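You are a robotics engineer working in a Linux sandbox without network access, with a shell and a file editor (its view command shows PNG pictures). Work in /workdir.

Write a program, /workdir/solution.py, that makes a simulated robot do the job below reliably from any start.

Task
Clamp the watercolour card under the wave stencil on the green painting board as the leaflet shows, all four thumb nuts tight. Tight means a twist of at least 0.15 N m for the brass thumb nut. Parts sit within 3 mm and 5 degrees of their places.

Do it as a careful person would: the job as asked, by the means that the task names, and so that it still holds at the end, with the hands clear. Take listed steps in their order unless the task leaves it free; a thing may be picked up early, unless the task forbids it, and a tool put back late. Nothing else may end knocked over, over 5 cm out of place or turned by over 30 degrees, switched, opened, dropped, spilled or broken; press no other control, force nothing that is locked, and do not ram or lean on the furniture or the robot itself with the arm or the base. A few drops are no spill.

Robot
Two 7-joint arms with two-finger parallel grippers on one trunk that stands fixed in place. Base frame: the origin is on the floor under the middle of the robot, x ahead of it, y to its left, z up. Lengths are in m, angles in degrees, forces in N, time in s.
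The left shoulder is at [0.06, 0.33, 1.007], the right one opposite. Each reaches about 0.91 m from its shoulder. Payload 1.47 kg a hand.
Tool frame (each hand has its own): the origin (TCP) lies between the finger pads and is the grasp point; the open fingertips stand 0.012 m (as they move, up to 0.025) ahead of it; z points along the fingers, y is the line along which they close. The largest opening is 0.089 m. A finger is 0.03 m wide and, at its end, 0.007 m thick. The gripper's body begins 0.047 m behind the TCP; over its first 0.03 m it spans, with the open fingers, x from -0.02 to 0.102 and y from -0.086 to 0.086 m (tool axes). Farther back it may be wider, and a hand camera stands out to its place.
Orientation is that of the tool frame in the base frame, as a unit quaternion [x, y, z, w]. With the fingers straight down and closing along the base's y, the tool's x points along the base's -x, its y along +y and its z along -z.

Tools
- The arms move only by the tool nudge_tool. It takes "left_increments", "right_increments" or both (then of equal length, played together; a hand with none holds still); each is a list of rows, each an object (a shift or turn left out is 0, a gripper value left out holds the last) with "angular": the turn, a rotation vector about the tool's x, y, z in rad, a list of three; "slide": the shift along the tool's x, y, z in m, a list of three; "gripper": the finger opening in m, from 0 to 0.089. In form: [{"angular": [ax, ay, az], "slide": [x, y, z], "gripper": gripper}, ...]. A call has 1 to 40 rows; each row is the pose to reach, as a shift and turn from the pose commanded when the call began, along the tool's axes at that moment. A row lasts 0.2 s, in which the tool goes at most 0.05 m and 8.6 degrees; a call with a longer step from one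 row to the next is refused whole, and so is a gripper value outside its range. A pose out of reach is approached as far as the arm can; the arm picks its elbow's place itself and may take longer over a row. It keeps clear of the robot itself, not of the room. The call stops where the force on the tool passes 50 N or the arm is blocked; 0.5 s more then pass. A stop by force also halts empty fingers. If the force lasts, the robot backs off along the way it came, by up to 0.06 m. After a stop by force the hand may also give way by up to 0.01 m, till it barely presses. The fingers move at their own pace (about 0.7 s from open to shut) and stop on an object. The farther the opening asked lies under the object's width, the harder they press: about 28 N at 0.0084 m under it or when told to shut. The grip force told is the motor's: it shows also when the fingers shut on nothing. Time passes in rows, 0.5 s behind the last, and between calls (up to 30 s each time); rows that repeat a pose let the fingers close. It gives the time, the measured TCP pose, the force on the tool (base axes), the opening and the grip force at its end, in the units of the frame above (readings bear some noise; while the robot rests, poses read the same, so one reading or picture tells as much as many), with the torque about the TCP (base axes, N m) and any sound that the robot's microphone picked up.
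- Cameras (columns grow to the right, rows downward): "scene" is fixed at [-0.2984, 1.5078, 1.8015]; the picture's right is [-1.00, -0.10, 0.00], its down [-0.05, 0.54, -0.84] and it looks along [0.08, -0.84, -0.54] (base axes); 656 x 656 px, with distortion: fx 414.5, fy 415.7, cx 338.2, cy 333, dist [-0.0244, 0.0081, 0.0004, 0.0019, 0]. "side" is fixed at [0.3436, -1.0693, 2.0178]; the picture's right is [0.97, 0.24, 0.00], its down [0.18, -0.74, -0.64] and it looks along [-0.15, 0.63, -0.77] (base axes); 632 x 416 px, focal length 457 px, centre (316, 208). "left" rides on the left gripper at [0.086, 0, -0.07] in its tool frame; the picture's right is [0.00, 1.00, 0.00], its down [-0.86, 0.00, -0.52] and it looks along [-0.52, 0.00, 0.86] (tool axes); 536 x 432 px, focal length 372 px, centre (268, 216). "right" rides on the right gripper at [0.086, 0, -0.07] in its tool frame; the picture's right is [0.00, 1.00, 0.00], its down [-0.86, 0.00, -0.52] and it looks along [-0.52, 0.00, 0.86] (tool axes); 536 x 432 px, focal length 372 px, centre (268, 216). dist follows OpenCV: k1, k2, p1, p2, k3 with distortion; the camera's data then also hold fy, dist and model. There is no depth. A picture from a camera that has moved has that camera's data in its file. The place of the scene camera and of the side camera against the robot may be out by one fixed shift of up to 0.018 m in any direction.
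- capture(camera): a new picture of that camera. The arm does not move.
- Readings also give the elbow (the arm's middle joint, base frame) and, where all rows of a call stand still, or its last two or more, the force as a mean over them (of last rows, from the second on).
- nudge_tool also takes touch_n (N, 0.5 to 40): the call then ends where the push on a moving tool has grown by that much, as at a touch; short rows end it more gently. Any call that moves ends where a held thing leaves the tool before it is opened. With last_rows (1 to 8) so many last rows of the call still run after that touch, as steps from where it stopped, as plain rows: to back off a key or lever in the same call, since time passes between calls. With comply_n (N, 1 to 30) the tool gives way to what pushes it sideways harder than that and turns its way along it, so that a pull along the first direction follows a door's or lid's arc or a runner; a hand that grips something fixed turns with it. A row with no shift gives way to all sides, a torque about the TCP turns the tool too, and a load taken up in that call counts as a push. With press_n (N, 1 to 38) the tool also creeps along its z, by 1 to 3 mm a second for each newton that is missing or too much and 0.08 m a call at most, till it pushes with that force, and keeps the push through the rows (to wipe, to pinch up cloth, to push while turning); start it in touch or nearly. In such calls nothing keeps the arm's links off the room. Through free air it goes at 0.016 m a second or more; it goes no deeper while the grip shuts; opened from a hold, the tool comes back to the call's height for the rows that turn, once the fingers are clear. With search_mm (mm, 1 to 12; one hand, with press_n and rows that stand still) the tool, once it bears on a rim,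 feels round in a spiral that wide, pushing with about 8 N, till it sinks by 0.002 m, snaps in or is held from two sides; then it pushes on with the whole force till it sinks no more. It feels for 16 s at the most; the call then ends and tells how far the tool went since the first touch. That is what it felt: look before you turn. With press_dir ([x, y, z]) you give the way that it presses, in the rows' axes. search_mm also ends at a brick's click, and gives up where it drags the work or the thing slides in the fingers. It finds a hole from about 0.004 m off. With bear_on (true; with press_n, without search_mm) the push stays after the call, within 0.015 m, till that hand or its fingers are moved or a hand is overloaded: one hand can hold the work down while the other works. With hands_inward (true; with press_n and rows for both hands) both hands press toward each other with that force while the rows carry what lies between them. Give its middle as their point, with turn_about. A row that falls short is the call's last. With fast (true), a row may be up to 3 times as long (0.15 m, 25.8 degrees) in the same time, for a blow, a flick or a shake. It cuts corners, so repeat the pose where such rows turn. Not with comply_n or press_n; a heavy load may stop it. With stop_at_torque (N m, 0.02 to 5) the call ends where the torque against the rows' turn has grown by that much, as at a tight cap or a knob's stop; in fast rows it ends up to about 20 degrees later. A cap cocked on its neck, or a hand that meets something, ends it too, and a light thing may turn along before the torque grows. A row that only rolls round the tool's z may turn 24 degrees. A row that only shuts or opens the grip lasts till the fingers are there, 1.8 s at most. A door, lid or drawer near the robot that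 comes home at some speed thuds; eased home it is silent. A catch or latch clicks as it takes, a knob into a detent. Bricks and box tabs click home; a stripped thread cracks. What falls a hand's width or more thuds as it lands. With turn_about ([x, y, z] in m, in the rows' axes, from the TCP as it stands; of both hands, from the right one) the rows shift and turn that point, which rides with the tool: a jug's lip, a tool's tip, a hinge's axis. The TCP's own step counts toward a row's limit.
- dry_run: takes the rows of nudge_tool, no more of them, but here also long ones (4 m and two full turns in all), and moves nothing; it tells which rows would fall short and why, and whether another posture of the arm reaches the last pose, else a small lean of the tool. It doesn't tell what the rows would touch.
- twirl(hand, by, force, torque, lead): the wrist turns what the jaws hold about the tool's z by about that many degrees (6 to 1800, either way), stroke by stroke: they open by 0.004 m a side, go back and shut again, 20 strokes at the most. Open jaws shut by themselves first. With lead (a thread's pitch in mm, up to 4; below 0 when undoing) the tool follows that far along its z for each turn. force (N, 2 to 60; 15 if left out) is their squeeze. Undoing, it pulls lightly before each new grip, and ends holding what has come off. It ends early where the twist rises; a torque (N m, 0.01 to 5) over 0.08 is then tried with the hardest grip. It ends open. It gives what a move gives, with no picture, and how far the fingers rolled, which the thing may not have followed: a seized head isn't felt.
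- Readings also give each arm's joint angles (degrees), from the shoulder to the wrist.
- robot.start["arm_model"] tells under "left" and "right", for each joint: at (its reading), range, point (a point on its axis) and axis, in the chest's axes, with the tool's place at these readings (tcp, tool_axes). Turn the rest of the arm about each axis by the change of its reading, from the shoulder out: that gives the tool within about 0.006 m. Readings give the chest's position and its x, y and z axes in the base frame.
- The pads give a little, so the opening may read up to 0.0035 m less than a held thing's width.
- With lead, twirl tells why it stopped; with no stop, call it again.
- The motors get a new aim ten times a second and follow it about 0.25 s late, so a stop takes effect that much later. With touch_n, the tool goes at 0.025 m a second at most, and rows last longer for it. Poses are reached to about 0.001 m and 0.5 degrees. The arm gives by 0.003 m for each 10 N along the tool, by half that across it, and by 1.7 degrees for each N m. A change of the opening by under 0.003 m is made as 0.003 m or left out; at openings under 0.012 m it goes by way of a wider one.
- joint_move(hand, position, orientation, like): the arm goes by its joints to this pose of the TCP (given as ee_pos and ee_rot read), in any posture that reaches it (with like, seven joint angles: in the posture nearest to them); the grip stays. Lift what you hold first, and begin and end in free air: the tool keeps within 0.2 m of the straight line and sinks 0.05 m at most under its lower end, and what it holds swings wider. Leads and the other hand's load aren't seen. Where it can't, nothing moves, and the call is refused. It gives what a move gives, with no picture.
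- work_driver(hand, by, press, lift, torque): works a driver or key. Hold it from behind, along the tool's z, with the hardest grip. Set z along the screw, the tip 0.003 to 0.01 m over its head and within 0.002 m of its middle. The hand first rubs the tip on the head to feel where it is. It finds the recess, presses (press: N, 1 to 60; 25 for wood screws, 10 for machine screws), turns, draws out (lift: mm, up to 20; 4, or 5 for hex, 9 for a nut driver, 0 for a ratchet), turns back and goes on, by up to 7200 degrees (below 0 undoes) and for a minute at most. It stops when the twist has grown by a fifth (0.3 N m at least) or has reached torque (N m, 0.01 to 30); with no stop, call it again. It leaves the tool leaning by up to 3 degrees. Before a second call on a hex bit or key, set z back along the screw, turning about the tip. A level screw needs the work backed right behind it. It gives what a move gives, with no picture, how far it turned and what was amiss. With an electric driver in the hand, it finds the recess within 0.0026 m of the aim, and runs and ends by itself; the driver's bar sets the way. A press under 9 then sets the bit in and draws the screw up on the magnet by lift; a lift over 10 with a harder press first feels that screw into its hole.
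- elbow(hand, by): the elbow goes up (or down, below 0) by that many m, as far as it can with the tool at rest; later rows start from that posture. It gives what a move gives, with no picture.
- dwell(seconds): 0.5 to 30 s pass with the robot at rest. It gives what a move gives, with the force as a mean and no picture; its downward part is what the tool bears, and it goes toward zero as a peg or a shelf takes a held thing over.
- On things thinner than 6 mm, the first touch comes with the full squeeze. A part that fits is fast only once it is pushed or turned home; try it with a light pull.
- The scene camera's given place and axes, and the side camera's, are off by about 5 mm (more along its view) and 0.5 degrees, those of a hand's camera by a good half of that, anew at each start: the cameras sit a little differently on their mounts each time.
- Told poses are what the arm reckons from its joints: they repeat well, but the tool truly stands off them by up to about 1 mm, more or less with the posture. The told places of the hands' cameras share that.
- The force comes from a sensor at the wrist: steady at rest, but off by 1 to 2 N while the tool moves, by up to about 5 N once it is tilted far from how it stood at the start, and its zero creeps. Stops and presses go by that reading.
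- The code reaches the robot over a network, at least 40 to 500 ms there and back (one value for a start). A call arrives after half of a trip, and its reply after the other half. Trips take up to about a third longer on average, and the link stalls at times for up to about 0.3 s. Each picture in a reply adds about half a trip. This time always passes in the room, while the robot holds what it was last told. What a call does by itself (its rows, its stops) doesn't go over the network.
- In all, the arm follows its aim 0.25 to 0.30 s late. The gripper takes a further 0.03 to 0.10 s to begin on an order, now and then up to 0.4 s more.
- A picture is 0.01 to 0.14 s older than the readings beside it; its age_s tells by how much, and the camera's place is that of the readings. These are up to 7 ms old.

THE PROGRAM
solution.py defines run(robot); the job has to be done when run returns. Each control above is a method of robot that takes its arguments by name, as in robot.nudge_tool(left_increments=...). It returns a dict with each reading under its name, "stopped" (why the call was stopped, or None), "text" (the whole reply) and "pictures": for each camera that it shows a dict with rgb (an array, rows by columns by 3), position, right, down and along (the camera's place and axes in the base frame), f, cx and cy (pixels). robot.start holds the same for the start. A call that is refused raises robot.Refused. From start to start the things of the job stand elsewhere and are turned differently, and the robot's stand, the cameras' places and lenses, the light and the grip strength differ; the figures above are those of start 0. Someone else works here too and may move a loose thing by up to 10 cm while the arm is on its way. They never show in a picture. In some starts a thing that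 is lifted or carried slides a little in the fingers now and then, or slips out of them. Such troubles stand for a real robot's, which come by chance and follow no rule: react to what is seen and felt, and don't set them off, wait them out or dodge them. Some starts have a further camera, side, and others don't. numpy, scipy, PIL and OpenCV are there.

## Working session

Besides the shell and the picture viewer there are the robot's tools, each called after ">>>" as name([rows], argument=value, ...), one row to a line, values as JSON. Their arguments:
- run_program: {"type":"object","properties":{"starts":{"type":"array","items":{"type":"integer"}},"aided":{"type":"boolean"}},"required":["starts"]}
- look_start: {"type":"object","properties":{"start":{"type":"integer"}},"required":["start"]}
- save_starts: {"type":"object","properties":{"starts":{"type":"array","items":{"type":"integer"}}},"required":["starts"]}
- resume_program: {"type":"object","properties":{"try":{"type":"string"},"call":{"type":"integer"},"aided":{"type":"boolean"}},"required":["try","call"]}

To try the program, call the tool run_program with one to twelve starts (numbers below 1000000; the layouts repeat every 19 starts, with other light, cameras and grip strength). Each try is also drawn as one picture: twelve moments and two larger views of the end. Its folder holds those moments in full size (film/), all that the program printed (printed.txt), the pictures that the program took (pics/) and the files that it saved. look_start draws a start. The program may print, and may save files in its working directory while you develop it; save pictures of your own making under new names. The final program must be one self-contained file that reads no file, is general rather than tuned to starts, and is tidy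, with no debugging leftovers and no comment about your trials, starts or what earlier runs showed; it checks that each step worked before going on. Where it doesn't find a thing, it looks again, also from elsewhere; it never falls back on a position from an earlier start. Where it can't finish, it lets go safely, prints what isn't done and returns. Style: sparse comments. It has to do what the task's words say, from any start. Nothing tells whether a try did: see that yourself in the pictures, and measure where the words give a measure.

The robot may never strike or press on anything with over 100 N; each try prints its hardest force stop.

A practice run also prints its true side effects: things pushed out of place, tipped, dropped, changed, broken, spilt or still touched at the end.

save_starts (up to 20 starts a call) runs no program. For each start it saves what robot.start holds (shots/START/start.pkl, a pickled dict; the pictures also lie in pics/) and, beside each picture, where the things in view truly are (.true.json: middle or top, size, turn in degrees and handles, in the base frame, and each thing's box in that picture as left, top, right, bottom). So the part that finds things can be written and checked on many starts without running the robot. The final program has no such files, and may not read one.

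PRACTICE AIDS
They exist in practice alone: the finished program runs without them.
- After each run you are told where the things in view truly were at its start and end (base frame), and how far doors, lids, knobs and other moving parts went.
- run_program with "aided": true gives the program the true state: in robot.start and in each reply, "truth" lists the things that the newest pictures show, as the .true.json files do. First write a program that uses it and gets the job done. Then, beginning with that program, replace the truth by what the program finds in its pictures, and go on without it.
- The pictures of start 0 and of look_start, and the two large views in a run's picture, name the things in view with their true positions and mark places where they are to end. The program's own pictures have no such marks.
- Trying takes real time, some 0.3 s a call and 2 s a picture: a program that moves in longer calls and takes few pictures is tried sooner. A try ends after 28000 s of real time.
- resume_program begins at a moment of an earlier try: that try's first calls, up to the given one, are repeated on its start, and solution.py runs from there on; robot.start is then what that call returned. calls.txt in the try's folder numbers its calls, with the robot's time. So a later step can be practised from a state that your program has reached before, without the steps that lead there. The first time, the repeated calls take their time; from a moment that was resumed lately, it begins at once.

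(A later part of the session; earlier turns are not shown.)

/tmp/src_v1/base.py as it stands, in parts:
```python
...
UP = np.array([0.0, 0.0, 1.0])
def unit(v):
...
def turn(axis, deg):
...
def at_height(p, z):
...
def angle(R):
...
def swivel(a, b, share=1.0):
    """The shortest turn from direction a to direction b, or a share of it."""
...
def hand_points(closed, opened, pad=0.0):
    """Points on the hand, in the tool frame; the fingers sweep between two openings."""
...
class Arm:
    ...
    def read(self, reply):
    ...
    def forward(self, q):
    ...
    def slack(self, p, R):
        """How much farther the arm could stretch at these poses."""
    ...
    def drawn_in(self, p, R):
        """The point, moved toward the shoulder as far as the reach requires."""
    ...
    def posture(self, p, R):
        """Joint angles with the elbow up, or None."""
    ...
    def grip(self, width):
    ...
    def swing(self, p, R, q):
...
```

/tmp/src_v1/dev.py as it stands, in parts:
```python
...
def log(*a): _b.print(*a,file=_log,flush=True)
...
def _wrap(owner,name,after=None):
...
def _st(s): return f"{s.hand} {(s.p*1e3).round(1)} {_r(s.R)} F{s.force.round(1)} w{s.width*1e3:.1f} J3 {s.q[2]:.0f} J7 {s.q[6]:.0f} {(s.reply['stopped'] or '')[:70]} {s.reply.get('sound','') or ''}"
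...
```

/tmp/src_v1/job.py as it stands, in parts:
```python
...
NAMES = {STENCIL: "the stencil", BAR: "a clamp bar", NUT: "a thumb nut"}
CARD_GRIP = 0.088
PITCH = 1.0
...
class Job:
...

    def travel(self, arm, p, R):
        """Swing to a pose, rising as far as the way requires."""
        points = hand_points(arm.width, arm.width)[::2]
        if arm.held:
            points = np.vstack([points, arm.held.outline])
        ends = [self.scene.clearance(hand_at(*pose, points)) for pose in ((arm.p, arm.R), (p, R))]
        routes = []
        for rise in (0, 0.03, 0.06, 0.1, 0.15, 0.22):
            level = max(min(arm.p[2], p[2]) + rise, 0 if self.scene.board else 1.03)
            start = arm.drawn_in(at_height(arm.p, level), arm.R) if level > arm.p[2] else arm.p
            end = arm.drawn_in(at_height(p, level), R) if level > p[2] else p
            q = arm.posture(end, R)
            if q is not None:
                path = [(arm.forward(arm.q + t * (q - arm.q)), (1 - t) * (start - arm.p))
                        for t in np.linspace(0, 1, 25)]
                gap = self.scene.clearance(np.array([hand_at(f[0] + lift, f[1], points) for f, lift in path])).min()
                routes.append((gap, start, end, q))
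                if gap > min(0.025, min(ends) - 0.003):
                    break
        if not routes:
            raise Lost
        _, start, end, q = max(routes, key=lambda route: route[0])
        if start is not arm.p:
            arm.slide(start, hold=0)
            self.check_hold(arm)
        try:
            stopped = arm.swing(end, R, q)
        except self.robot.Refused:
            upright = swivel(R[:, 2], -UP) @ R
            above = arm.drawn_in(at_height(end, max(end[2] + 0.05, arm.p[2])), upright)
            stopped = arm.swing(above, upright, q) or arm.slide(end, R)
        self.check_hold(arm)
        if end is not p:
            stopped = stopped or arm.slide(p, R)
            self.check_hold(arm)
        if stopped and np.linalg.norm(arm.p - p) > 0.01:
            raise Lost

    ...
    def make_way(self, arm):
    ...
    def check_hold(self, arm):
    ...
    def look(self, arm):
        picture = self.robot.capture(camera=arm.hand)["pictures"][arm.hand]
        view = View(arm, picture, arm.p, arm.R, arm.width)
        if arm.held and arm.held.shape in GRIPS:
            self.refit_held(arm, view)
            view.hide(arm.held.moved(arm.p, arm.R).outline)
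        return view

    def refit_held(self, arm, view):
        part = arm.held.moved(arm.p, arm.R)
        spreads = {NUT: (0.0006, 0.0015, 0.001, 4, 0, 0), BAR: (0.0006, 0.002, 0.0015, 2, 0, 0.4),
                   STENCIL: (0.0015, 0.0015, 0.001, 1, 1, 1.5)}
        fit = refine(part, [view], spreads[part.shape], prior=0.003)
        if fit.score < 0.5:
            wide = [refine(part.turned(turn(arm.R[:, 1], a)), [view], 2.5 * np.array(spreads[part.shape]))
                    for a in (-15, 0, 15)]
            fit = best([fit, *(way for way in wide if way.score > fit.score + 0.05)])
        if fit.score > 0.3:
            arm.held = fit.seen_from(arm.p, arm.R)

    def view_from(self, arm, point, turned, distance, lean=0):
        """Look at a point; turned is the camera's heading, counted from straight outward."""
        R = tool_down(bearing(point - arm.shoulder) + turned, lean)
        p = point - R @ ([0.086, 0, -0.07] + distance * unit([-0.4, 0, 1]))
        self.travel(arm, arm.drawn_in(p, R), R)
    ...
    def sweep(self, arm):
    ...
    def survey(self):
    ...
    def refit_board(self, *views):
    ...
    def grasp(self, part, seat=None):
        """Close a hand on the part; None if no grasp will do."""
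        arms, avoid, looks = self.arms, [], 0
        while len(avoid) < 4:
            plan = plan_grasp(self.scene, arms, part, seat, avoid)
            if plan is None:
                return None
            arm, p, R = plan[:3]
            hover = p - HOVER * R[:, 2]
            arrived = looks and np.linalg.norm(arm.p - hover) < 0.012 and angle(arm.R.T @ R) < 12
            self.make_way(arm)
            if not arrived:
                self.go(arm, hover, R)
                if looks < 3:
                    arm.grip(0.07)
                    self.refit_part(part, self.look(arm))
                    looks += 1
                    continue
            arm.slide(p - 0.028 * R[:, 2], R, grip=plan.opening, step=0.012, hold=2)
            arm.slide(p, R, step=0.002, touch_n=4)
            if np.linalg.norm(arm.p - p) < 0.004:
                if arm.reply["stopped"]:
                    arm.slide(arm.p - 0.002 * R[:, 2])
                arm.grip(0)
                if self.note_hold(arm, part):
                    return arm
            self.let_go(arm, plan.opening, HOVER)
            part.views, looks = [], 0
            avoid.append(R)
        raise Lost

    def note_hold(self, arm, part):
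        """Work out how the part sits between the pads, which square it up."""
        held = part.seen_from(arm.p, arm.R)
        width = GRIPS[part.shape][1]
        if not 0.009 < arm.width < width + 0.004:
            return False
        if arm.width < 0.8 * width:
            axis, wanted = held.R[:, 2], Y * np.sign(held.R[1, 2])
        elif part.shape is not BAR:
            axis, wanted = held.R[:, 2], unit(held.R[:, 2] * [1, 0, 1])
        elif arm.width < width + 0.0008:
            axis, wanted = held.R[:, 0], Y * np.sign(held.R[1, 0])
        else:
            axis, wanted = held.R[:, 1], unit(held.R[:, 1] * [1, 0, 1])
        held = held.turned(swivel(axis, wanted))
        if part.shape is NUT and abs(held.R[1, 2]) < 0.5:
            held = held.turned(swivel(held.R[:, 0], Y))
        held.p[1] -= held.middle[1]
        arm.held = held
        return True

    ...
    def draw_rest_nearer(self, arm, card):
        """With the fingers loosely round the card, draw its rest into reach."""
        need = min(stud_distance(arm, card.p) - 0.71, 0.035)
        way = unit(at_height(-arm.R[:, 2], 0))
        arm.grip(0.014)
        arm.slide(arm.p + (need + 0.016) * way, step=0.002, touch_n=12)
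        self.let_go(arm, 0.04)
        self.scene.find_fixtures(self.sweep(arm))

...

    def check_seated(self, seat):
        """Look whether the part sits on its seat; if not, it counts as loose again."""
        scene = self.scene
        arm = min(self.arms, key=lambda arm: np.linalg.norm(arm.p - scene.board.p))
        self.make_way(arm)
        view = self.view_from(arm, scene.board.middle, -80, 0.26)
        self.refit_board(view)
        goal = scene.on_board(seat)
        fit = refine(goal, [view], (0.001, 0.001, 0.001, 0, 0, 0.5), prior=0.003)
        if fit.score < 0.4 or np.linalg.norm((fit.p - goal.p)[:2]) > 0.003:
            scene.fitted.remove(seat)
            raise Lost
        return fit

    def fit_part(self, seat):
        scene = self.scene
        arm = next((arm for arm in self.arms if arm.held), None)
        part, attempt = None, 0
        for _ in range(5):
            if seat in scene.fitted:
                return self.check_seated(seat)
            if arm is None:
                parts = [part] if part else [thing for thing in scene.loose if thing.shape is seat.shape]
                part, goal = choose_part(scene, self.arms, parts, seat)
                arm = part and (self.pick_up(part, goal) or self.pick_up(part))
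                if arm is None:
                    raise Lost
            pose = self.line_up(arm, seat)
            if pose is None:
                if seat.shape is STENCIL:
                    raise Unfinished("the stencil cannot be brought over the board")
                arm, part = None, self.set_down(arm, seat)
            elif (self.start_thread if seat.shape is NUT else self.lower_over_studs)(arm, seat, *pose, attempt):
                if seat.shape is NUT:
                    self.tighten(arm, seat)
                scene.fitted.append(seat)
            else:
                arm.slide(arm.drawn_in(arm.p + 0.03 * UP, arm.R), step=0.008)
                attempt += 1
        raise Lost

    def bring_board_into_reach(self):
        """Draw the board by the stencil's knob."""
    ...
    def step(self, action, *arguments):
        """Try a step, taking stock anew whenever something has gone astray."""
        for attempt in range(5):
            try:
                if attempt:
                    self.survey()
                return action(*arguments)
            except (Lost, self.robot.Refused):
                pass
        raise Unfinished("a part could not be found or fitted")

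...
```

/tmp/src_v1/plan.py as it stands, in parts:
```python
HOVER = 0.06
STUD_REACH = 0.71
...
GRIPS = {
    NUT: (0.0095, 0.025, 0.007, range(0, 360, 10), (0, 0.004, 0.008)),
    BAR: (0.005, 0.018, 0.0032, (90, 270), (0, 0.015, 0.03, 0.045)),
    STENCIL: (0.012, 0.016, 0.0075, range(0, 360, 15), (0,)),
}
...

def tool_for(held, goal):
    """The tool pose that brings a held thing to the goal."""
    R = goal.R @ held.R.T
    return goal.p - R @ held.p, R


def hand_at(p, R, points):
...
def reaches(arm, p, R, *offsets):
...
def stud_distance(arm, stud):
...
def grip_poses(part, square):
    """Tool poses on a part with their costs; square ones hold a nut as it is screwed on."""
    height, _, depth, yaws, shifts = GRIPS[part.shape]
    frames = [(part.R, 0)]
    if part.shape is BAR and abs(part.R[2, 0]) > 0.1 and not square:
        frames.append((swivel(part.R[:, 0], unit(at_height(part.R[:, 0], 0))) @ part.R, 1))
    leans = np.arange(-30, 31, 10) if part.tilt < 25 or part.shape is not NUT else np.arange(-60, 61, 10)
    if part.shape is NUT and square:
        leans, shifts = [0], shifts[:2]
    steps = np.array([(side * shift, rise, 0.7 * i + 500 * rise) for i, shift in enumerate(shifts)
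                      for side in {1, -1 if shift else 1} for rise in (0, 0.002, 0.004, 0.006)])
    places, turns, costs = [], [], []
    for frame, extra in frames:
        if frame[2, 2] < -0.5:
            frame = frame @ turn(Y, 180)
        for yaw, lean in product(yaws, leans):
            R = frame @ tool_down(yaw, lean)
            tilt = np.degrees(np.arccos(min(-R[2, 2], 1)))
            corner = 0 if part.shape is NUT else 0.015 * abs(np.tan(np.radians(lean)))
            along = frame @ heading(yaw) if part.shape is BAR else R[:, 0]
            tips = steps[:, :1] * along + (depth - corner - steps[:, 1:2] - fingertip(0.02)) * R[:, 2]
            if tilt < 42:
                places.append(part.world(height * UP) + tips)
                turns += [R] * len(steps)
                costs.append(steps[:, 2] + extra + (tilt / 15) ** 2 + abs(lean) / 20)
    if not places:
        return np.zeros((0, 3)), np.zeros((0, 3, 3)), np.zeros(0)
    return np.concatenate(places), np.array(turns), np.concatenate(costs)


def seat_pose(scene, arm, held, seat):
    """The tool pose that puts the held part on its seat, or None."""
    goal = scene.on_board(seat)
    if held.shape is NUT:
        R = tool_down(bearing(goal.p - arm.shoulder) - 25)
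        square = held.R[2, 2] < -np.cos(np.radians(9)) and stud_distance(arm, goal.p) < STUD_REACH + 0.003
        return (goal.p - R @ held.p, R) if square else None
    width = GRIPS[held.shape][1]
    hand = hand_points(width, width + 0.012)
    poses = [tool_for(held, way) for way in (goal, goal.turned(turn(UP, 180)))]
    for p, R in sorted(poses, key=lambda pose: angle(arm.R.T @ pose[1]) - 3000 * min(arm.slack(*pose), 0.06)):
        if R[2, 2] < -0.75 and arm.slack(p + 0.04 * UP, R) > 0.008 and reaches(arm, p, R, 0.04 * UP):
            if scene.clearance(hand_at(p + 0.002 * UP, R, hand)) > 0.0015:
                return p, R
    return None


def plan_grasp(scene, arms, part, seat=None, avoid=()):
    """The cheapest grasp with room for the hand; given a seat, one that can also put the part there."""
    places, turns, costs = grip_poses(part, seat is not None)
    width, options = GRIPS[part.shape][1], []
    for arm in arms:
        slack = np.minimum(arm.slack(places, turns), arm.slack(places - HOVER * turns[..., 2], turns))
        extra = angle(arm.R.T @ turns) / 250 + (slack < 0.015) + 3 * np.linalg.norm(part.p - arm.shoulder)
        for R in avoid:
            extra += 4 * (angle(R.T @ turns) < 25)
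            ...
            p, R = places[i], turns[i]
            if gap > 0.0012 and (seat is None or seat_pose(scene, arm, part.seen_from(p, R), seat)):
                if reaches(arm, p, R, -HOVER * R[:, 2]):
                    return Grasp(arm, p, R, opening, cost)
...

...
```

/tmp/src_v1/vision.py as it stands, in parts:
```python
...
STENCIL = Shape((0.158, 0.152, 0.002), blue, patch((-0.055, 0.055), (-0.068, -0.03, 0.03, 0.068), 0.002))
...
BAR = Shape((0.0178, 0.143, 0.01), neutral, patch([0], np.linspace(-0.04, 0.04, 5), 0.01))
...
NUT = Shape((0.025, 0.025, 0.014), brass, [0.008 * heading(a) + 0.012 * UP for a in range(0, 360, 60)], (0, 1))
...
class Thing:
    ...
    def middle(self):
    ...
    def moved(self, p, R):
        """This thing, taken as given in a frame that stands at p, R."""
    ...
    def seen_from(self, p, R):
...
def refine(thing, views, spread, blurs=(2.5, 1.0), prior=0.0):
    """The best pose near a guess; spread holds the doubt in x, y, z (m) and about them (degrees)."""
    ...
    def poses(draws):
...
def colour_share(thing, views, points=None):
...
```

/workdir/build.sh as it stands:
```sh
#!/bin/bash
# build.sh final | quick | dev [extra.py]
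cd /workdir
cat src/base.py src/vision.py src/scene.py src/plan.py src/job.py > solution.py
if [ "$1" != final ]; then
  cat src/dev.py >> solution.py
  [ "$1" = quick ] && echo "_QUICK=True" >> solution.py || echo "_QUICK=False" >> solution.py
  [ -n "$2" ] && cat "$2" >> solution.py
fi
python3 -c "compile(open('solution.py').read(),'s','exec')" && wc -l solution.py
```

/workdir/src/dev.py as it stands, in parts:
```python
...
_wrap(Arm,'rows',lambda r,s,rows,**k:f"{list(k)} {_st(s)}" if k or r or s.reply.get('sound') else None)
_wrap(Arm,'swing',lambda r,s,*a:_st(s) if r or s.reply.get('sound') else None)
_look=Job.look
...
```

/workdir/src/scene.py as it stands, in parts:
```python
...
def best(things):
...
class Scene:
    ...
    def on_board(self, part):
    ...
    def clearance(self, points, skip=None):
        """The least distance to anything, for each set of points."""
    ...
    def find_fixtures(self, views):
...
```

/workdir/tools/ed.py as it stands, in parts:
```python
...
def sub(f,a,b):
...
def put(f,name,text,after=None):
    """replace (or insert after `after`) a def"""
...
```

```bash
cd /workdir && python3 - <<'E'
import sys; sys.path.insert(0,'tools')
from ed import *
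put('base','sweep_path','''
    def path(self, start, q, count=25):
        """Tool poses on the way from above the present pose to a posture, the joints turning evenly."""
        shares = np.linspace(0, 1, count)
        places, turns, _ = map(np.array, zip(*(self.forward(self.q + t * (q - self.q)) for t in shares)))
        return places + np.outer(1 - shares, start - places[0]), turns

    def follow(self, q):
        places, turns = self.path(self.p, q)
        pace = max(np.linalg.norm(np.diff(places, axis=0), axis=1).max() / 0.04,
                   angle(turns[:-1] @ turns[1:].transpose(0, 2, 1)).max() / 7)
        places, turns = (poses[1:] for poses in self.path(self.p, q, int(24 * pace) + 3))
        for first in range(0, len(places), 22):
            rows = [{"slide": (self.R.T @ (p - self.p)).tolist(),
                     "angular": Rotation.from_matrix(self.R.T @ R).as_rotvec().tolist()}
                    for p, R in zip(places[first:first + 22], turns[first:first + 22])]
            stopped = self.rows(rows)
            if stopped:
                return stopped
        return None

    def raise_elbow(self):
        if abs(self.q[2]) > 12:
            self.read(self.robot.elbow(hand=self.hand, by=0.2))
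''',after='grip')
put('job','travel','''
    def travel(self, arm, p, R):
        """Swing to a pose, rising as far as the way requires."""
        points = hand_points(arm.width, arm.width)[::2]
        if arm.held:
            points = np.vstack([points, arm.held.outline])
        ends = [self.scene.clearance(hand_at(*pose, points)) for pose in ((arm.p, arm.R), (p, R))]
        arm.raise_elbow()
        routes = []
        for rise in (0, 0.03, 0.06, 0.1, 0.15, 0.22):
            level = max(min(arm.p[2], p[2]) + rise, 0 if self.scene.board else 1.03)
            start = arm.drawn_in(at_height(arm.p, level), arm.R) if level > arm.p[2] else arm.p
            end = arm.drawn_in(at_height(p, level), R) if level > p[2] else p
            q = arm.posture(end, R)
            if q is not None:
                gap = self.scene.clearance(hand_at(*arm.path(start, q), points)).min()
                routes.append((gap, start, end, q))
                if gap > min(0.025, min(ends) - 0.003):
                    break
        if not routes:
            raise Lost
        _, start, end, q = max(routes, key=lambda route: route[0])
        if start is not arm.p:
            arm.slide(start, hold=0)
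            self.check_hold(arm)
        arm.follow(q)
        self.check_hold(arm)
        if np.linalg.norm(arm.p - end) > 0.02 or angle(arm.R.T @ R) > 6:
            arm.swing(end, R, q)
            self.check_hold(arm)
        arm.slide(p, R)
        self.check_hold(arm)
        if np.linalg.norm(arm.p - p) > 0.01:
            raise Lost
''')
put('job','refit_held','''
    def refit_held(self, arm, view):
        """Follow a part that slides or pivots between the pads."""
        spread = HELD_SPREADS[arm.held.shape]
        fit = refine(arm.held.moved(arm.p, arm.R), [view], spread, prior=0.003)
        if fit.score < 0.52:
            held, pads = squared(arm.held), 0.02 * UP
            for pivot, slide in product((-24, -16, -8, 0, 8, 16, 24), (0, 0.004)):
                R = turn(Y, pivot)
                way = held.moved(pads - R @ pads + slide * UP, R).moved(arm.p, arm.R)
                way = refine(way, [view], spread, prior=0.003)
                way.score -= 0.04
                fit = best([fit, way])
        if fit.score > 0.36:
            arm.held = fit.seen_from(arm.p, arm.R)
''')
put('job','note_hold','''
    def note_hold(self, arm, part):
        held, width = part.seen_from(arm.p, arm.R), GRIPS[part.shape][1]
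        if not 0.009 < arm.width < width + 0.004:
            return False
        if arm.width < 0.8 * width:
            held = held.turned(swivel(held.R[:, 2], Y * np.sign(held.R[1, 2])))
        arm.held = squared(held)
        return True
''')
put('plan','squared','''
def squared(held):
    """A held part as the pads square it up and centre it."""
    if held.shape is BAR:
        axis = held.R[:, np.abs(held.R[1]).argmax()]
        held = held.turned(swivel(axis, Y * np.sign(axis[1])))
    elif abs(held.R[1, 2]) < 0.5:
        held = held.turned(swivel(held.R[:, 2], unit(held.R[:, 2] * [1, 0, 1])))
        if held.shape is NUT:
            held = held.turned(swivel(held.R[:, 0], Y))
    return held.moved(-held.middle[1] * Y, np.eye(3))
''',after='tool_for')
sub('job','CARD_GRIP =','''HELD_SPREADS = {NUT: (0.0006, 0.0015, 0.001, 4, 0, 0), BAR: (0.0005, 0.002, 0.0015, 2.5, 0, 0.3),
                STENCIL: (0.0015, 0.0015, 0.001, 1, 1, 1.5)}
CARD_GRIP =''')
# planning: stricter than carrying out; hover may be drawn in; off-centre bar grasps cost more
sub('plan','''def seat_pose(scene, arm, held, seat):
    """The tool pose that puts the held part on its seat, or None."""''','''def seat_pose(scene, arm, held, seat, spare=0.0):
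    """The tool pose that puts the held part on its seat with some reach to spare, or None."""''')
sub('plan',"stud_distance(arm, goal.p) < STUD_REACH + 0.003","stud_distance(arm, goal.p) < STUD_REACH + 0.006 - spare")
sub('plan','''arm.slack(p + 0.04 * UP, R) > 0.008 and reaches(arm, p, R, 0.04 * UP):
            if scene.clearance(hand_at(p + 0.002 * UP, R, hand)) > 0.0015:''','''arm.slack(p + 0.04 * UP, R) > 0.005 + 2 * spare and reaches(arm, p, R, 0.04 * UP):
            if scene.clearance(hand_at(p + 0.003 * UP, R, hand)) > 0.001 + spare / 4:''')
sub('plan',"seat_pose(scene, arm, part.seen_from(p, R), seat)):\n                if reaches(arm, p, R, -HOVER * R[:, 2]):","seat_pose(scene, arm, squared(part.seen_from(p, R)), seat, 0.006)):\n                if reaches(arm, p, R, -0.028 * R[:, 2]):")
sub('plan',"arm.slack(places - HOVER * turns[..., 2], turns))","arm.slack(places - 0.028 * turns[..., 2], turns))")
sub('plan',"0.7 * i + 500 * rise","0.8 * i * i + 500 * rise")
sub('plan','''    if part.shape is BAR and abs(part.R[2, 0]) > 0.1 and not square:
        frames.append((swivel(part.R[:, 0], unit(at_height(part.R[:, 0], 0))) @ part.R, 1))
''','''    if part.shape is BAR and not square:
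        level = swivel(part.R[:, 0], unit(at_height(part.R[:, 0], 0))) @ part.R
        frames += [(level @ turn(Y, roll), 1 + abs(roll) / 4) for roll in (-8, 0, 8)]
''')
sub('job',"hover = p - HOVER * R[:, 2]","hover = arm.drawn_in(p - HOVER * R[:, 2], R)")
put('job','check_seated','''
    def check_seated(self, seat):
        """Look whether the part sits on its seat; if not, it counts as loose again."""
        scene = self.scene
        arm = min(self.arms, key=lambda arm: np.linalg.norm(arm.p - scene.board.p))
        self.make_way(arm)
        arm.grip(0.089)
        for turned in (-80, 80, 180):
            view = self.view_from(arm, (scene.board.middle + scene.on_board(seat).middle) / 2, turned, 0.25)
            self.refit_board(view)
            goal = scene.on_board(seat)
            fit = refine(goal, [view], (0.001, 0.001, 0.001, 0, 0, 0.5), prior=0.003)
            if fit.score > 0.4 and colour_share(fit, [view]) > 0.4 and np.linalg.norm(fit.p - goal.p) < 0.003:
                return fit
        scene.fitted.remove(seat)
        raise Lost
''')
sub('job','''        self.scene.find_fixtures(self.sweep(arm))''','''        self.survey()''')
sub('job','''                arm.slide(arm.drawn_in(arm.p + 0.03 * UP, arm.R), step=0.008)
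                attempt += 1
''','''                arm.slide(arm.drawn_in(arm.p + 0.03 * UP, arm.R), step=0.008)
                attempt += 1
                if seat.shape is STENCIL:
                    break
''')
sub('dev',"_wrap(Arm,'swing',lambda r,s,*a:_st(s) if r or s.reply.get('sound') else None)","_wrap(Arm,'swing',lambda r,s,*a:_st(s))\n_wrap(Arm,'follow',lambda r,s,q:_st(s)+str((s.q-q).round()) if r or np.abs(s.q-q).max()>15 else None)\n_wrap(Arm,'raise_elbow',lambda r,s:_st(s) if abs(s.q[2])>12 else None)")
E
./build.sh quick
```

```text
1587 solution.py
```

```bash
cd /workdir && sed -i 's/if not 0.009 < arm.width < width + 0.004:/if not 0.009 < arm.width < width + 0.002:/' src/job.py && ./build.sh dev && cat > tools/sm <<'E'
#!/bin/bash
# sm run_number : one block per start with the notable events
cd /workdir/runs
for d in ${1}_start*; do echo "== $d $(tail -1 $d/log.txt | cut -c1-30) $(grep -h 'Stopped\|CRASH' $d/printed.txt | cut -c1-110)"
grep -h "left the tool\|thud\| ! \|> survey\|set_down (\|REFUSED\|centre_card (\|= swing\|= follow\|raise_elbow\|search_mm\|draw_rest\|plan_drag\|note_hold False" $d/log.txt | sed 's/  */ /g; s/^\([0-9]*\)#[0-9]* [=>] \(survey\|set_down\|centre_card\|draw_rest\|plan_drag\|raise_elbow\|swing\|note_hold\).*/\1:\2/; s/^\([0-9]*\)#[0-9]* ! \([a-z_]*\) .*/\1:!\2/; s/^\([0-9]*\)#.*left the tool.*/\1:SLIP/; s/^\([0-9]*\)#.*search_mm.*/\1:search/; s/^\([0-9]*\)#.*= follow.*\(\[[^[]*\]\)$/\1:follow\2/; s/REFUSED.*/REF/' | head -${2:-30} | tr '\n' ' '; echo; done
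E
chmod +x tools/sm
```

```text
1587 solution.py
```

>>> run_program(starts=[65,66,67,68,69,70,71,72,73,74,75,58], aided=true)

```text
start 65: the program ran to its end; ended at 1345 s after 369 calls; force stops 0; side effects: none; picture: runs/022_start65/film.png
truly, at the start (base frame, m): green painting board middle [0.512, 0.056, 0.759], turned 177.0 degrees; stiff watercolour card middle [0.694, 0.275, 0.806], turned -180.0 degrees; wave stencil middle [0.572, 0.275, 0.767], turned -90.0 degrees; clamp bar middle [0.6, -0.149, 0.753], turned -90.0 degrees; clamp bar middle [0.666, -0.248, 0.753], turned 180.0 degrees; brass thumb nut middle [0.483, -0.16, 0.747], turned -97.0 degrees; brass thumb nut middle [0.602, -0.314, 0.749], turned -15.0 degrees; brass thumb nut middle [0.505, -0.333, 0.747], turned 179.0 degrees; brass thumb nut middle [0.781, -0.236, 0.747], turned 2.0 degrees; clamp board middle [0.6, -0.215, 0.744], turned -90.0 degrees; stencil rest middle [0.6, 0.275, 0.754], turned -90.0 degrees; large blue pan middle [0.697, -0.432, 0.748], turned -88.0 degrees; large red pan middle [0.697, -0.492, 0.748], turned -94.0 degrees
truly, at the end (base frame, m): green painting board middle [0.513, 0.055, 0.759], turned 176.0 degrees; stiff watercolour card middle [0.514, 0.055, 0.757], turned -4.0 degrees; wave stencil middle [0.514, 0.055, 0.769], turned -4.0 degrees; clamp bar middle [0.446, 0.06, 0.765], turned -4.0 degrees; clamp bar middle [0.582, 0.051, 0.765], turned 176.0 degrees; brass thumb nut middle [0.449, 0.112, 0.777], turned -104.0 degrees; brass thumb nut middle [0.577, -0.001, 0.777], turned 42.0 degrees; brass thumb nut middle [0.442, 0.008, 0.777], turned -108.0 degrees; brass thumb nut middle [0.585, 0.102, 0.777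], turned 22.0 degrees; large red pan middle [0.697, -0.492, 0.748], turned -94.0 degrees; large green pan middle [0.697, -0.552, 0.748], turned -84.0 degrees

start 66: the program ran to its end; ended at 1374 s after 382 calls; force stops 0; side effects: none; picture: runs/022_start66/film.png
truly, at the start (base frame, m): green painting board middle [0.549, 0.023, 0.759], turned -115.0 degrees; stiff watercolour card middle [0.677, 0.27, 0.806], turned 177.0 degrees; wave stencil middle [0.555, 0.277, 0.767], turned -93.0 degrees; clamp bar middle [0.6, -0.149, 0.753], turned -90.0 degrees; clamp bar middle [0.6, -0.201, 0.753], turned -90.0 degrees; brass thumb nut middle [0.542, -0.334, 0.747], turned -119.0 degrees; brass thumb nut middle [0.632, -0.331, 0.747], turned 72.0 degrees; brass thumb nut middle [0.499, -0.269, 0.751], turned 63.0 degrees; brass thumb nut middle [0.762, -0.149, 0.747], turned 4.0 degrees; stencil rest middle [0.583, 0.275, 0.754], turned -93.0 degrees; clamp board middle [0.6, -0.215, 0.744], turned -90.0 degrees
truly, at the end (base frame, m): green painting board middle [0.55, 0.022, 0.759], turned -114.0 degrees; stiff watercolour card middle [0.55, 0.022, 0.757], turned -114.0 degrees; wave stencil middle [0.55, 0.022, 0.769], turned -114.0 degrees; clamp bar middle [0.577, 0.085, 0.765], turned -114.0 degrees; clamp bar middle [0.522, -0.04, 0.765], turned -114.0 degrees; brass thumb nut middle [0.569, -0.062, 0.777], turned -65.0 degrees; brass thumb nut middle [0.474, -0.019, 0.777], turned 127.0 degrees; brass thumb nut middle [0.53, 0.105, 0.777], turned 44.0 degrees; brass thumb nut middle [0.625, 0.063, 0.777], turned -3.0 degrees; large red pan middle [0.697, -0.492, 0.748], turned -94.0 degrees; large green pan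 middle [0.697, -0.552, 0.748], turned -84.0 degrees

start 67: the program ran to its end; ended at 1274 s after 339 calls; force stops 0; side effects: none; picture: runs/022_start67/film.png
truly, at the start (base frame, m): green painting board middle [0.611, 0.028, 0.759], turned 123.0 degrees; stiff watercolour card middle [0.686, 0.274, 0.806], turned 180.0 degrees; wave stencil middle [0.564, 0.275, 0.767], turned -90.0 degrees; clamp bar middle [0.587, -0.146, 0.753], turned -90.0 degrees; clamp bar middle [0.514, -0.195, 0.753], turned -88.0 degrees; brass thumb nut middle [0.499, -0.293, 0.755], turned 156.0 degrees; brass thumb nut middle [0.637, -0.197, 0.755], turned 63.0 degrees; brass thumb nut middle [0.666, -0.34, 0.747], turned 106.0 degrees; brass thumb nut middle [0.846, -0.253, 0.747], turned 17.0 degrees; stencil rest middle [0.592, 0.274, 0.754], turned -90.0 degrees; clamp board middle [0.587, -0.212, 0.744], turned -90.0 degrees
truly, at the end (base frame, m): green painting board middle [0.598, 0.019, 0.759], turned 125.0 degrees; stiff watercolour card middle [0.598, 0.018, 0.757], turned -55.0 degrees; wave stencil middle [0.598, 0.018, 0.769], turned -55.0 degrees; clamp bar middle [0.559, 0.074, 0.765], turned 125.0 degrees; clamp bar middle [0.638, -0.036, 0.765], turned -55.0 degrees; brass thumb nut middle [0.68, -0.007, 0.777], turned 156.0 degrees; brass thumb nut middle [0.595, -0.067, 0.777], turned 79.0 degrees; brass thumb nut middle [0.602, 0.104, 0.777], turned 146.0 degrees; brass thumb nut middle [0.517, 0.045, 0.777], turned 25.0 degrees; large red pan middle [0.697, -0.492, 0.748], turned -94.0 degrees; large green pan middle [0.697, -0.552, 0.748], turned -84.0 degrees

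start 68: the program ran to its end; ended at 1412 s after 417 calls; force stops 0; side effects: none; picture: runs/022_start68/film.png
truly, at the start (base frame, m): green painting board middle [0.647, 0.122, 0.759], turned 90.0 degrees; stiff watercolour card middle [0.687, 0.366, 0.806], turned -172.0 degrees; wave stencil middle [0.566, 0.349, 0.767], turned -82.0 degrees; clamp bar middle [0.481, -0.119, 0.745], turned 174.0 degrees; clamp bar middle [0.631, -0.09, 0.753], turned -63.0 degrees; brass thumb nut middle [0.563, -0.229, 0.747], turned -25.0 degrees; brass thumb nut middle [0.658, -0.234, 0.747], turned 99.0 degrees; brass thumb nut middle [0.566, -0.171, 0.755], turned 118.0 degrees; brass thumb nut middle [0.746, -0.059, 0.747], turned -21.0 degrees; clamp board middle [0.609, -0.117, 0.744], turned -90.0 degrees; large blue pan middle [0.697, -0.332, 0.748], turned -88.0 degrees; stencil rest middle [0.594, 0.353, 0.754], turned -82.0 degrees; large red pan middle [0.697, -0.392, 0.748], turned -94.0 degrees; large pink pan middle [0.77, -0.332, 0.748], turned -84.0 degrees; large green pan middle [0.697, -0.452, 0.748], turned -84.0 degrees
truly, at the end (base frame, m): green painting board middle [0.644, 0.109, 0.759], turned 88.0 degrees; stiff watercolour card middle [0.644, 0.109, 0.757], turned -92.0 degrees; wave stencil middle [0.644, 0.108, 0.769], turned -92.0 degrees; clamp bar middle [0.641, 0.042, 0.765], turned 88.0 degrees; clamp bar middle [0.647, 0.177, 0.765], turned -93.0 degrees; brass thumb nut middle [0.59, 0.043, 0.777], turned 62.0 degrees; brass thumb nut middle [0.698, 0.176, 0.777], turned -167.0 degrees; brass thumb nut middle [0.693, 0.04, 0.777], turned 110.0 degrees; brass thumb nut middle [0.594, 0.179,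 0.777], turned 83.0 degrees; stencil rest middle [0.594, 0.353, 0.754], turned -82.0 degrees; large green pan middle [0.697, -0.452, 0.748], turned -84.0 degrees

start 69: the program ran to its end; ended at 1254 s after 344 calls; force stops 0; side effects: none; picture: runs/022_start69/film.png
truly, at the start (base frame, m): green painting board middle [0.642, 0.032, 0.759], turned -84.0 degrees; stiff watercolour card middle [0.711, 0.255, 0.806], turned 175.0 degrees; wave stencil middle [0.59, 0.266, 0.767], turned -95.0 degrees; clamp bar middle [0.481, -0.135, 0.751], turned 99.0 degrees; clamp bar middle [0.652, -0.118, 0.751], turned 105.0 degrees; brass thumb nut middle [0.634, -0.225, 0.755], turned -177.0 degrees; brass thumb nut middle [0.623, -0.295, 0.755], turned -101.0 degrees; brass thumb nut middle [0.514, -0.333, 0.747], turned 22.0 degrees; brass thumb nut middle [0.75, -0.24, 0.747], turned 55.0 degrees; clamp board middle [0.6, -0.215, 0.744], turned -90.0 degrees; stencil rest middle [0.618, 0.263, 0.754], turned -95.0 degrees
truly, at the end (base frame, m): green painting board middle [0.636, 0.037, 0.759], turned -85.0 degrees; stiff watercolour card middle [0.636, 0.037, 0.757], turned -85.0 degrees; wave stencil middle [0.635, 0.036, 0.769], turned -85.0 degrees; clamp bar middle [0.643, -0.03, 0.765], turned 95.0 degrees; clamp bar middle [0.631, 0.105, 0.765], turned 95.0 degrees; brass thumb nut middle [0.682, 0.109, 0.777], turned -67.0 degrees; brass thumb nut middle [0.59, -0.035, 0.777], turned 54.0 degrees; brass thumb nut middle [0.694, -0.026, 0.777], turned 75.0 degrees; brass thumb nut middle [0.578, 0.1, 0.777], turned 143.0 degrees; large red pan middle [0.697, -0.492, 0.748], turned -94.0 degrees; large green pan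 middle [0.697, -0.552, 0.748], turned -84.0 degrees

start 70: the program ran to its end; ended at 1415 s after 369 calls; force stops 0; side effects: none; picture: runs/022_start70/film.png
truly, at the start (base frame, m): green painting board middle [0.531, -0.005, 0.759], turned -76.0 degrees; stiff watercolour card middle [0.694, 0.225, 0.806], turned -180.0 degrees; wave stencil middle [0.572, 0.225, 0.767], turned -90.0 degrees; clamp bar middle [0.592, -0.177, 0.753], turned -61.0 degrees; clamp bar middle [0.481, -0.252, 0.751], turned 84.0 degrees; brass thumb nut middle [0.641, -0.333, 0.755], turned 69.0 degrees; brass thumb nut middle [0.558, -0.375, 0.747], turned 169.0 degrees; brass thumb nut middle [0.633, -0.384, 0.747], turned -121.0 degrees; brass thumb nut middle [0.714, -0.301, 0.747], turned 102.0 degrees; stencil rest middle [0.6, 0.225, 0.754], turned -90.0 degrees; clamp board middle [0.6, -0.265, 0.744], turned -90.0 degrees
truly, at the end (base frame, m): green painting board middle [0.531, -0.007, 0.759], turned -76.0 degrees; stiff watercolour card middle [0.531, -0.006, 0.757], turned -75.0 degrees; wave stencil middle [0.532, -0.007, 0.769], turned -76.0 degrees; clamp bar middle [0.513, 0.06, 0.765], turned -75.0 degrees; clamp bar middle [0.547, -0.072, 0.765], turned 104.0 degrees; brass thumb nut middle [0.497, -0.085, 0.777], turned -130.0 degrees; brass thumb nut middle [0.598, -0.06, 0.777], turned -127.0 degrees; brass thumb nut middle [0.564, 0.072, 0.777], turned -70.0 degrees; brass thumb nut middle [0.464, 0.046, 0.777], turned -82.0 degrees; large blue pan middle [0.697, -0.482, 0.748], turned -88.0 degrees; large red pan middle [0.697, -0.542, 0.748], turned -94.0 degrees

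start 71: the program ran to its end; ended at 1656 s after 505 calls; force stops 0; side effects: pb yellow was pushed out of place; picture: runs/022_start71/film.png
truly, at the start (base frame, m): green painting board middle [0.654, 0.038, 0.759], turned -96.0 degrees; stiff watercolour card middle [0.701, 0.276, 0.806], turned -179.0 degrees; wave stencil middle [0.579, 0.275, 0.767], turned -89.0 degrees; clamp bar middle [0.595, -0.177, 0.753], turned -93.0 degrees; clamp bar middle [0.501, -0.283, 0.753], turned -159.0 degrees; brass thumb nut middle [0.594, -0.328, 0.755], turned 126.0 degrees; brass thumb nut middle [0.59, -0.109, 0.747], turned 0.0 degrees; brass thumb nut middle [0.621, -0.276, 0.755], turned 60.0 degrees; brass thumb nut middle [0.691, -0.276, 0.751], turned 2.0 degrees; stencil rest middle [0.607, 0.275, 0.754], turned -89.0 degrees; clamp board middle [0.591, -0.243, 0.744], turned -93.0 degrees
truly, at the end (base frame, m): green painting board middle [0.655, 0.037, 0.759], turned -96.0 degrees; stiff watercolour card middle [0.655, 0.037, 0.757], turned -96.0 degrees; wave stencil middle [0.654, 0.036, 0.769], turned -96.0 degrees; clamp bar middle [0.663, 0.105, 0.765], turned -96.0 degrees; clamp bar middle [0.648, -0.03, 0.765], turned -96.0 degrees; brass thumb nut middle [0.61, 0.11, 0.777], turned -71.0 degrees; brass thumb nut middle [0.596, -0.025, 0.777], turned 32.0 degrees; brass thumb nut middle [0.7, -0.036, 0.777], turned -138.0 degrees; brass thumb nut middle [0.714, 0.099, 0.777], turned 111.0 degrees; large yellow pan middle [0.525, -0.294, 0.756], turned -93.0 degrees; large red pan middle [0.697, -0.492, 0.748], turned -94.0 degrees

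start 72: the program ran to its end; ended at 1374 s after 407 calls; force stops 0; side effects: none; picture: runs/022_start72/film.png
truly, at the start (base frame, m): green painting board middle [0.652, 0.026, 0.759], turned -85.0 degrees; stiff watercolour card middle [0.703, 0.252, 0.806], turned 173.0 degrees; wave stencil middle [0.582, 0.267, 0.767], turned -97.0 degrees; clamp bar middle [0.641, -0.33, 0.745], turned 93.0 degrees; clamp bar middle [0.494, -0.166, 0.751], turned 151.0 degrees; brass thumb nut middle [0.624, -0.268, 0.755], turned 74.0 degrees; brass thumb nut middle [0.665, -0.192, 0.755], turned 128.0 degrees; brass thumb nut middle [0.613, -0.119, 0.752], turned 1.0 degrees; brass thumb nut middle [0.739, -0.163, 0.747], turned -138.0 degrees; clamp board middle [0.6, -0.215, 0.744], turned -90.0 degrees; stencil rest middle [0.61, 0.263, 0.754], turned -97.0 degrees
truly, at the end (base frame, m): green painting board middle [0.646, 0.02, 0.759], turned -85.0 degrees; stiff watercolour card middle [0.647, 0.02, 0.757], turned -85.0 degrees; wave stencil middle [0.645, 0.019, 0.769], turned -85.0 degrees; clamp bar middle [0.639, 0.087, 0.765], turned 95.0 degrees; clamp bar middle [0.652, -0.048, 0.765], turned 95.0 degrees; brass thumb nut middle [0.704, -0.043, 0.777], turned 96.0 degrees; brass thumb nut middle [0.6, -0.052, 0.777], turned 158.0 degrees; brass thumb nut middle [0.588, 0.083, 0.777], turned -122.0 degrees; brass thumb nut middle [0.692, 0.092, 0.777], turned -34.0 degrees; large red pan middle [0.697, -0.492, 0.748], turned -94.0 degrees; large green pan middle [0.697, -0.552, 0.748], turned -84.0 degrees

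start 73: the program ran to its end; ended at 1114 s after 299 calls; force stops 0; side effects: none; picture: runs/022_start73/film.png
truly, at the start (base frame, m): green painting board middle [0.539, 0.029, 0.759], turned 5.0 degrees; stiff watercolour card middle [0.706, 0.261, 0.806], turned -180.0 degrees; wave stencil middle [0.584, 0.261, 0.767], turned -90.0 degrees; clamp bar middle [0.55, -0.209, 0.753], turned 2.0 degrees; clamp bar middle [0.668, -0.212, 0.753], turned -97.0 degrees; brass thumb nut middle [0.483, -0.17, 0.747], turned 131.0 degrees; brass thumb nut middle [0.616, -0.28, 0.755], turned 58.0 degrees; brass thumb nut middle [0.487, -0.234, 0.747], turned -100.0 degrees; brass thumb nut middle [0.706, -0.095, 0.747], turned 17.0 degrees; stencil rest middle [0.612, 0.261, 0.754], turned -90.0 degrees; clamp board middle [0.614, -0.223, 0.744], turned -88.0 degrees
truly, at the end (base frame, m): green painting board middle [0.539, 0.028, 0.759], turned 4.0 degrees; stiff watercolour card middle [0.539, 0.028, 0.757], turned 4.0 degrees; wave stencil middle [0.54, 0.028, 0.769], turned 4.0 degrees; clamp bar middle [0.607, 0.033, 0.765], turned 4.0 degrees; clamp bar middle [0.471, 0.024, 0.765], turned -176.0 degrees; brass thumb nut middle [0.475, -0.029, 0.777], turned 152.0 degrees; brass thumb nut middle [0.61, -0.018, 0.777], turned 99.0 degrees; brass thumb nut middle [0.467, 0.075, 0.777], turned -79.0 degrees; brass thumb nut middle [0.602, 0.085, 0.777], turned 45.0 degrees; large red pan middle [0.697, -0.492, 0.748], turned -94.0 degrees; large green pan middle [0.697, -0.552, 0.748], turned -84.0 degrees

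start 74: the program ran to its end; ended at 1733 s after 578 calls; force stops 0; side effects: none; picture: runs/022_start74/film.png
truly, at the start (base frame, m): green painting board middle [0.662, 0.095, 0.759], turned 95.0 degrees; stiff watercolour card middle [0.717, 0.314, 0.806], turned -178.0 degrees; wave stencil middle [0.595, 0.311, 0.767], turned -88.0 degrees; clamp bar middle [0.538, -0.08, 0.749], turned -84.0 degrees; clamp bar middle [0.67, -0.263, 0.753], turned -84.0 degrees; brass thumb nut middle [0.553, -0.154, 0.755], turned -31.0 degrees; brass thumb nut middle [0.664, -0.202, 0.755], turned -159.0 degrees; brass thumb nut middle [0.486, -0.156, 0.747], turned -83.0 degrees; brass thumb nut middle [0.761, -0.198, 0.747], turned 98.0 degrees; clamp board middle [0.618, -0.178, 0.744], turned -90.0 degrees; large blue pan middle [0.697, -0.382, 0.748], turned -88.0 degrees; large red pan middle [0.697, -0.442, 0.748], turned -94.0 degrees; large pink pan middle [0.77, -0.382, 0.748], turned -84.0 degrees; large black pan middle [0.77, -0.442, 0.748], turned -87.0 degrees; large green pan middle [0.697, -0.502, 0.748], turned -84.0 degrees
truly, at the end (base frame, m): green painting board middle [0.643, 0.101, 0.759], turned 96.0 degrees; stiff watercolour card middle [0.644, 0.101, 0.757], turned -85.0 degrees; wave stencil middle [0.642, 0.102, 0.769], turned -85.0 degrees; clamp bar middle [0.637, 0.169, 0.765], turned 96.0 degrees; clamp bar middle [0.649, 0.033, 0.765], turned -85.0 degrees; brass thumb nut middle [0.598, 0.028, 0.777], turned 128.0 degrees; brass thumb nut middle [0.689, 0.174, 0.777], turned -43.0 degrees; brass thumb nut middle [0.702, 0.038, 0.777], turned 31.0 degrees; brass thumb nut middle [0.585, 0.164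, 0.777], turned -147.0 degrees; large green pan middle [0.697, -0.502, 0.748], turned -84.0 degrees; large red pan middle [0.697, -0.442, 0.748], turned -94.0 degrees

start 75: the program ran to its end; ended at 1222 s after 333 calls; force stops 0; side effects: none; picture: runs/022_start75/film.png
truly, at the start (base frame, m): green painting board middle [0.647, -0.022, 0.759], turned -94.0 degrees; stiff watercolour card middle [0.688, 0.204, 0.806], turned 168.0 degrees; wave stencil middle [0.569, 0.229, 0.767], turned -102.0 degrees; clamp bar middle [0.552, -0.15, 0.745], turned 90.0 degrees; clamp bar middle [0.512, -0.325, 0.753], turned 94.0 degrees; brass thumb nut middle [0.627, -0.365, 0.751], turned 21.0 degrees; brass thumb nut middle [0.593, -0.213, 0.755], turned 155.0 degrees; brass thumb nut middle [0.502, -0.195, 0.755], turned -178.0 degrees; brass thumb nut middle [0.755, -0.366, 0.747], turned 148.0 degrees; stencil rest middle [0.596, 0.223, 0.754], turned -102.0 degrees; clamp board middle [0.595, -0.267, 0.744], turned -90.0 degrees
truly, at the end (base frame, m): green painting board middle [0.642, -0.028, 0.759], turned -94.0 degrees; stiff watercolour card middle [0.642, -0.028, 0.757], turned -95.0 degrees; wave stencil middle [0.643, -0.027, 0.769], turned -94.0 degrees; clamp bar middle [0.648, 0.039, 0.765], turned 85.0 degrees; clamp bar middle [0.636, -0.097, 0.765], turned 86.0 degrees; brass thumb nut middle [0.595, 0.044, 0.777], turned 90.0 degrees; brass thumb nut middle [0.584, -0.092, 0.777], turned -177.0 degrees; brass thumb nut middle [0.688, -0.1, 0.777], turned -153.0 degrees; brass thumb nut middle [0.699, 0.036, 0.777], turned -101.0 degrees; large blue pan middle [0.697, -0.482, 0.748], turned -88.0 degrees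; large red pan middle [0.697, -0.542, 0.748], turned -94.0 degrees

start 58: the program ran to its end; ended at 1297 s after 327 calls; force stops 0; side effects: none; picture: runs/022_start58/film.png
truly, at the start (base frame, m): green painting board middle [0.62, -0.065, 0.759], turned 9.0 degrees; stiff watercolour card middle [0.711, 0.171, 0.806], turned -178.0 degrees; wave stencil middle [0.589, 0.167, 0.767], turned -88.0 degrees; clamp bar middle [0.561, -0.259, 0.753], turned -85.0 degrees; clamp bar middle [0.621, -0.304, 0.753], turned -88.0 degrees; brass thumb nut middle [0.486, -0.312, 0.747], turned 2.0 degrees; brass thumb nut middle [0.522, -0.374, 0.751], turned 157.0 degrees; brass thumb nut middle [0.577, -0.376, 0.755], turned 140.0 degrees; brass thumb nut middle [0.774, -0.376, 0.747], turned -58.0 degrees; clamp board middle [0.622, -0.318, 0.744], turned -88.0 degrees; stencil rest middle [0.617, 0.168, 0.754], turned -88.0 degrees; large blue pan middle [0.697, -0.532, 0.748], turned -88.0 degrees
truly, at the end (base frame, m): green painting board middle [0.62, -0.064, 0.759], turned 9.0 degrees; stiff watercolour card middle [0.62, -0.065, 0.757], turned 9.0 degrees; wave stencil middle [0.621, -0.065, 0.769], turned 9.0 degrees; clamp bar middle [0.554, -0.075, 0.765], turned -171.0 degrees; clamp bar middle [0.687, -0.053, 0.765], turned -171.0 degrees; brass thumb nut middle [0.561, -0.127, 0.777], turned 50.0 degrees; brass thumb nut middle [0.679, -0.002, 0.777], turned -60.0 degrees; brass thumb nut middle [0.545, -0.024, 0.777], turned -171.0 degrees; brass thumb nut middle [0.696, -0.105, 0.777], turned -29.0 degrees; clamp board middle [0.622, -0.318, 0.744], turned -88.0 degrees; large blue pan middle [0.697, -0.532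, 0.748], turned -88.0 degrees
```

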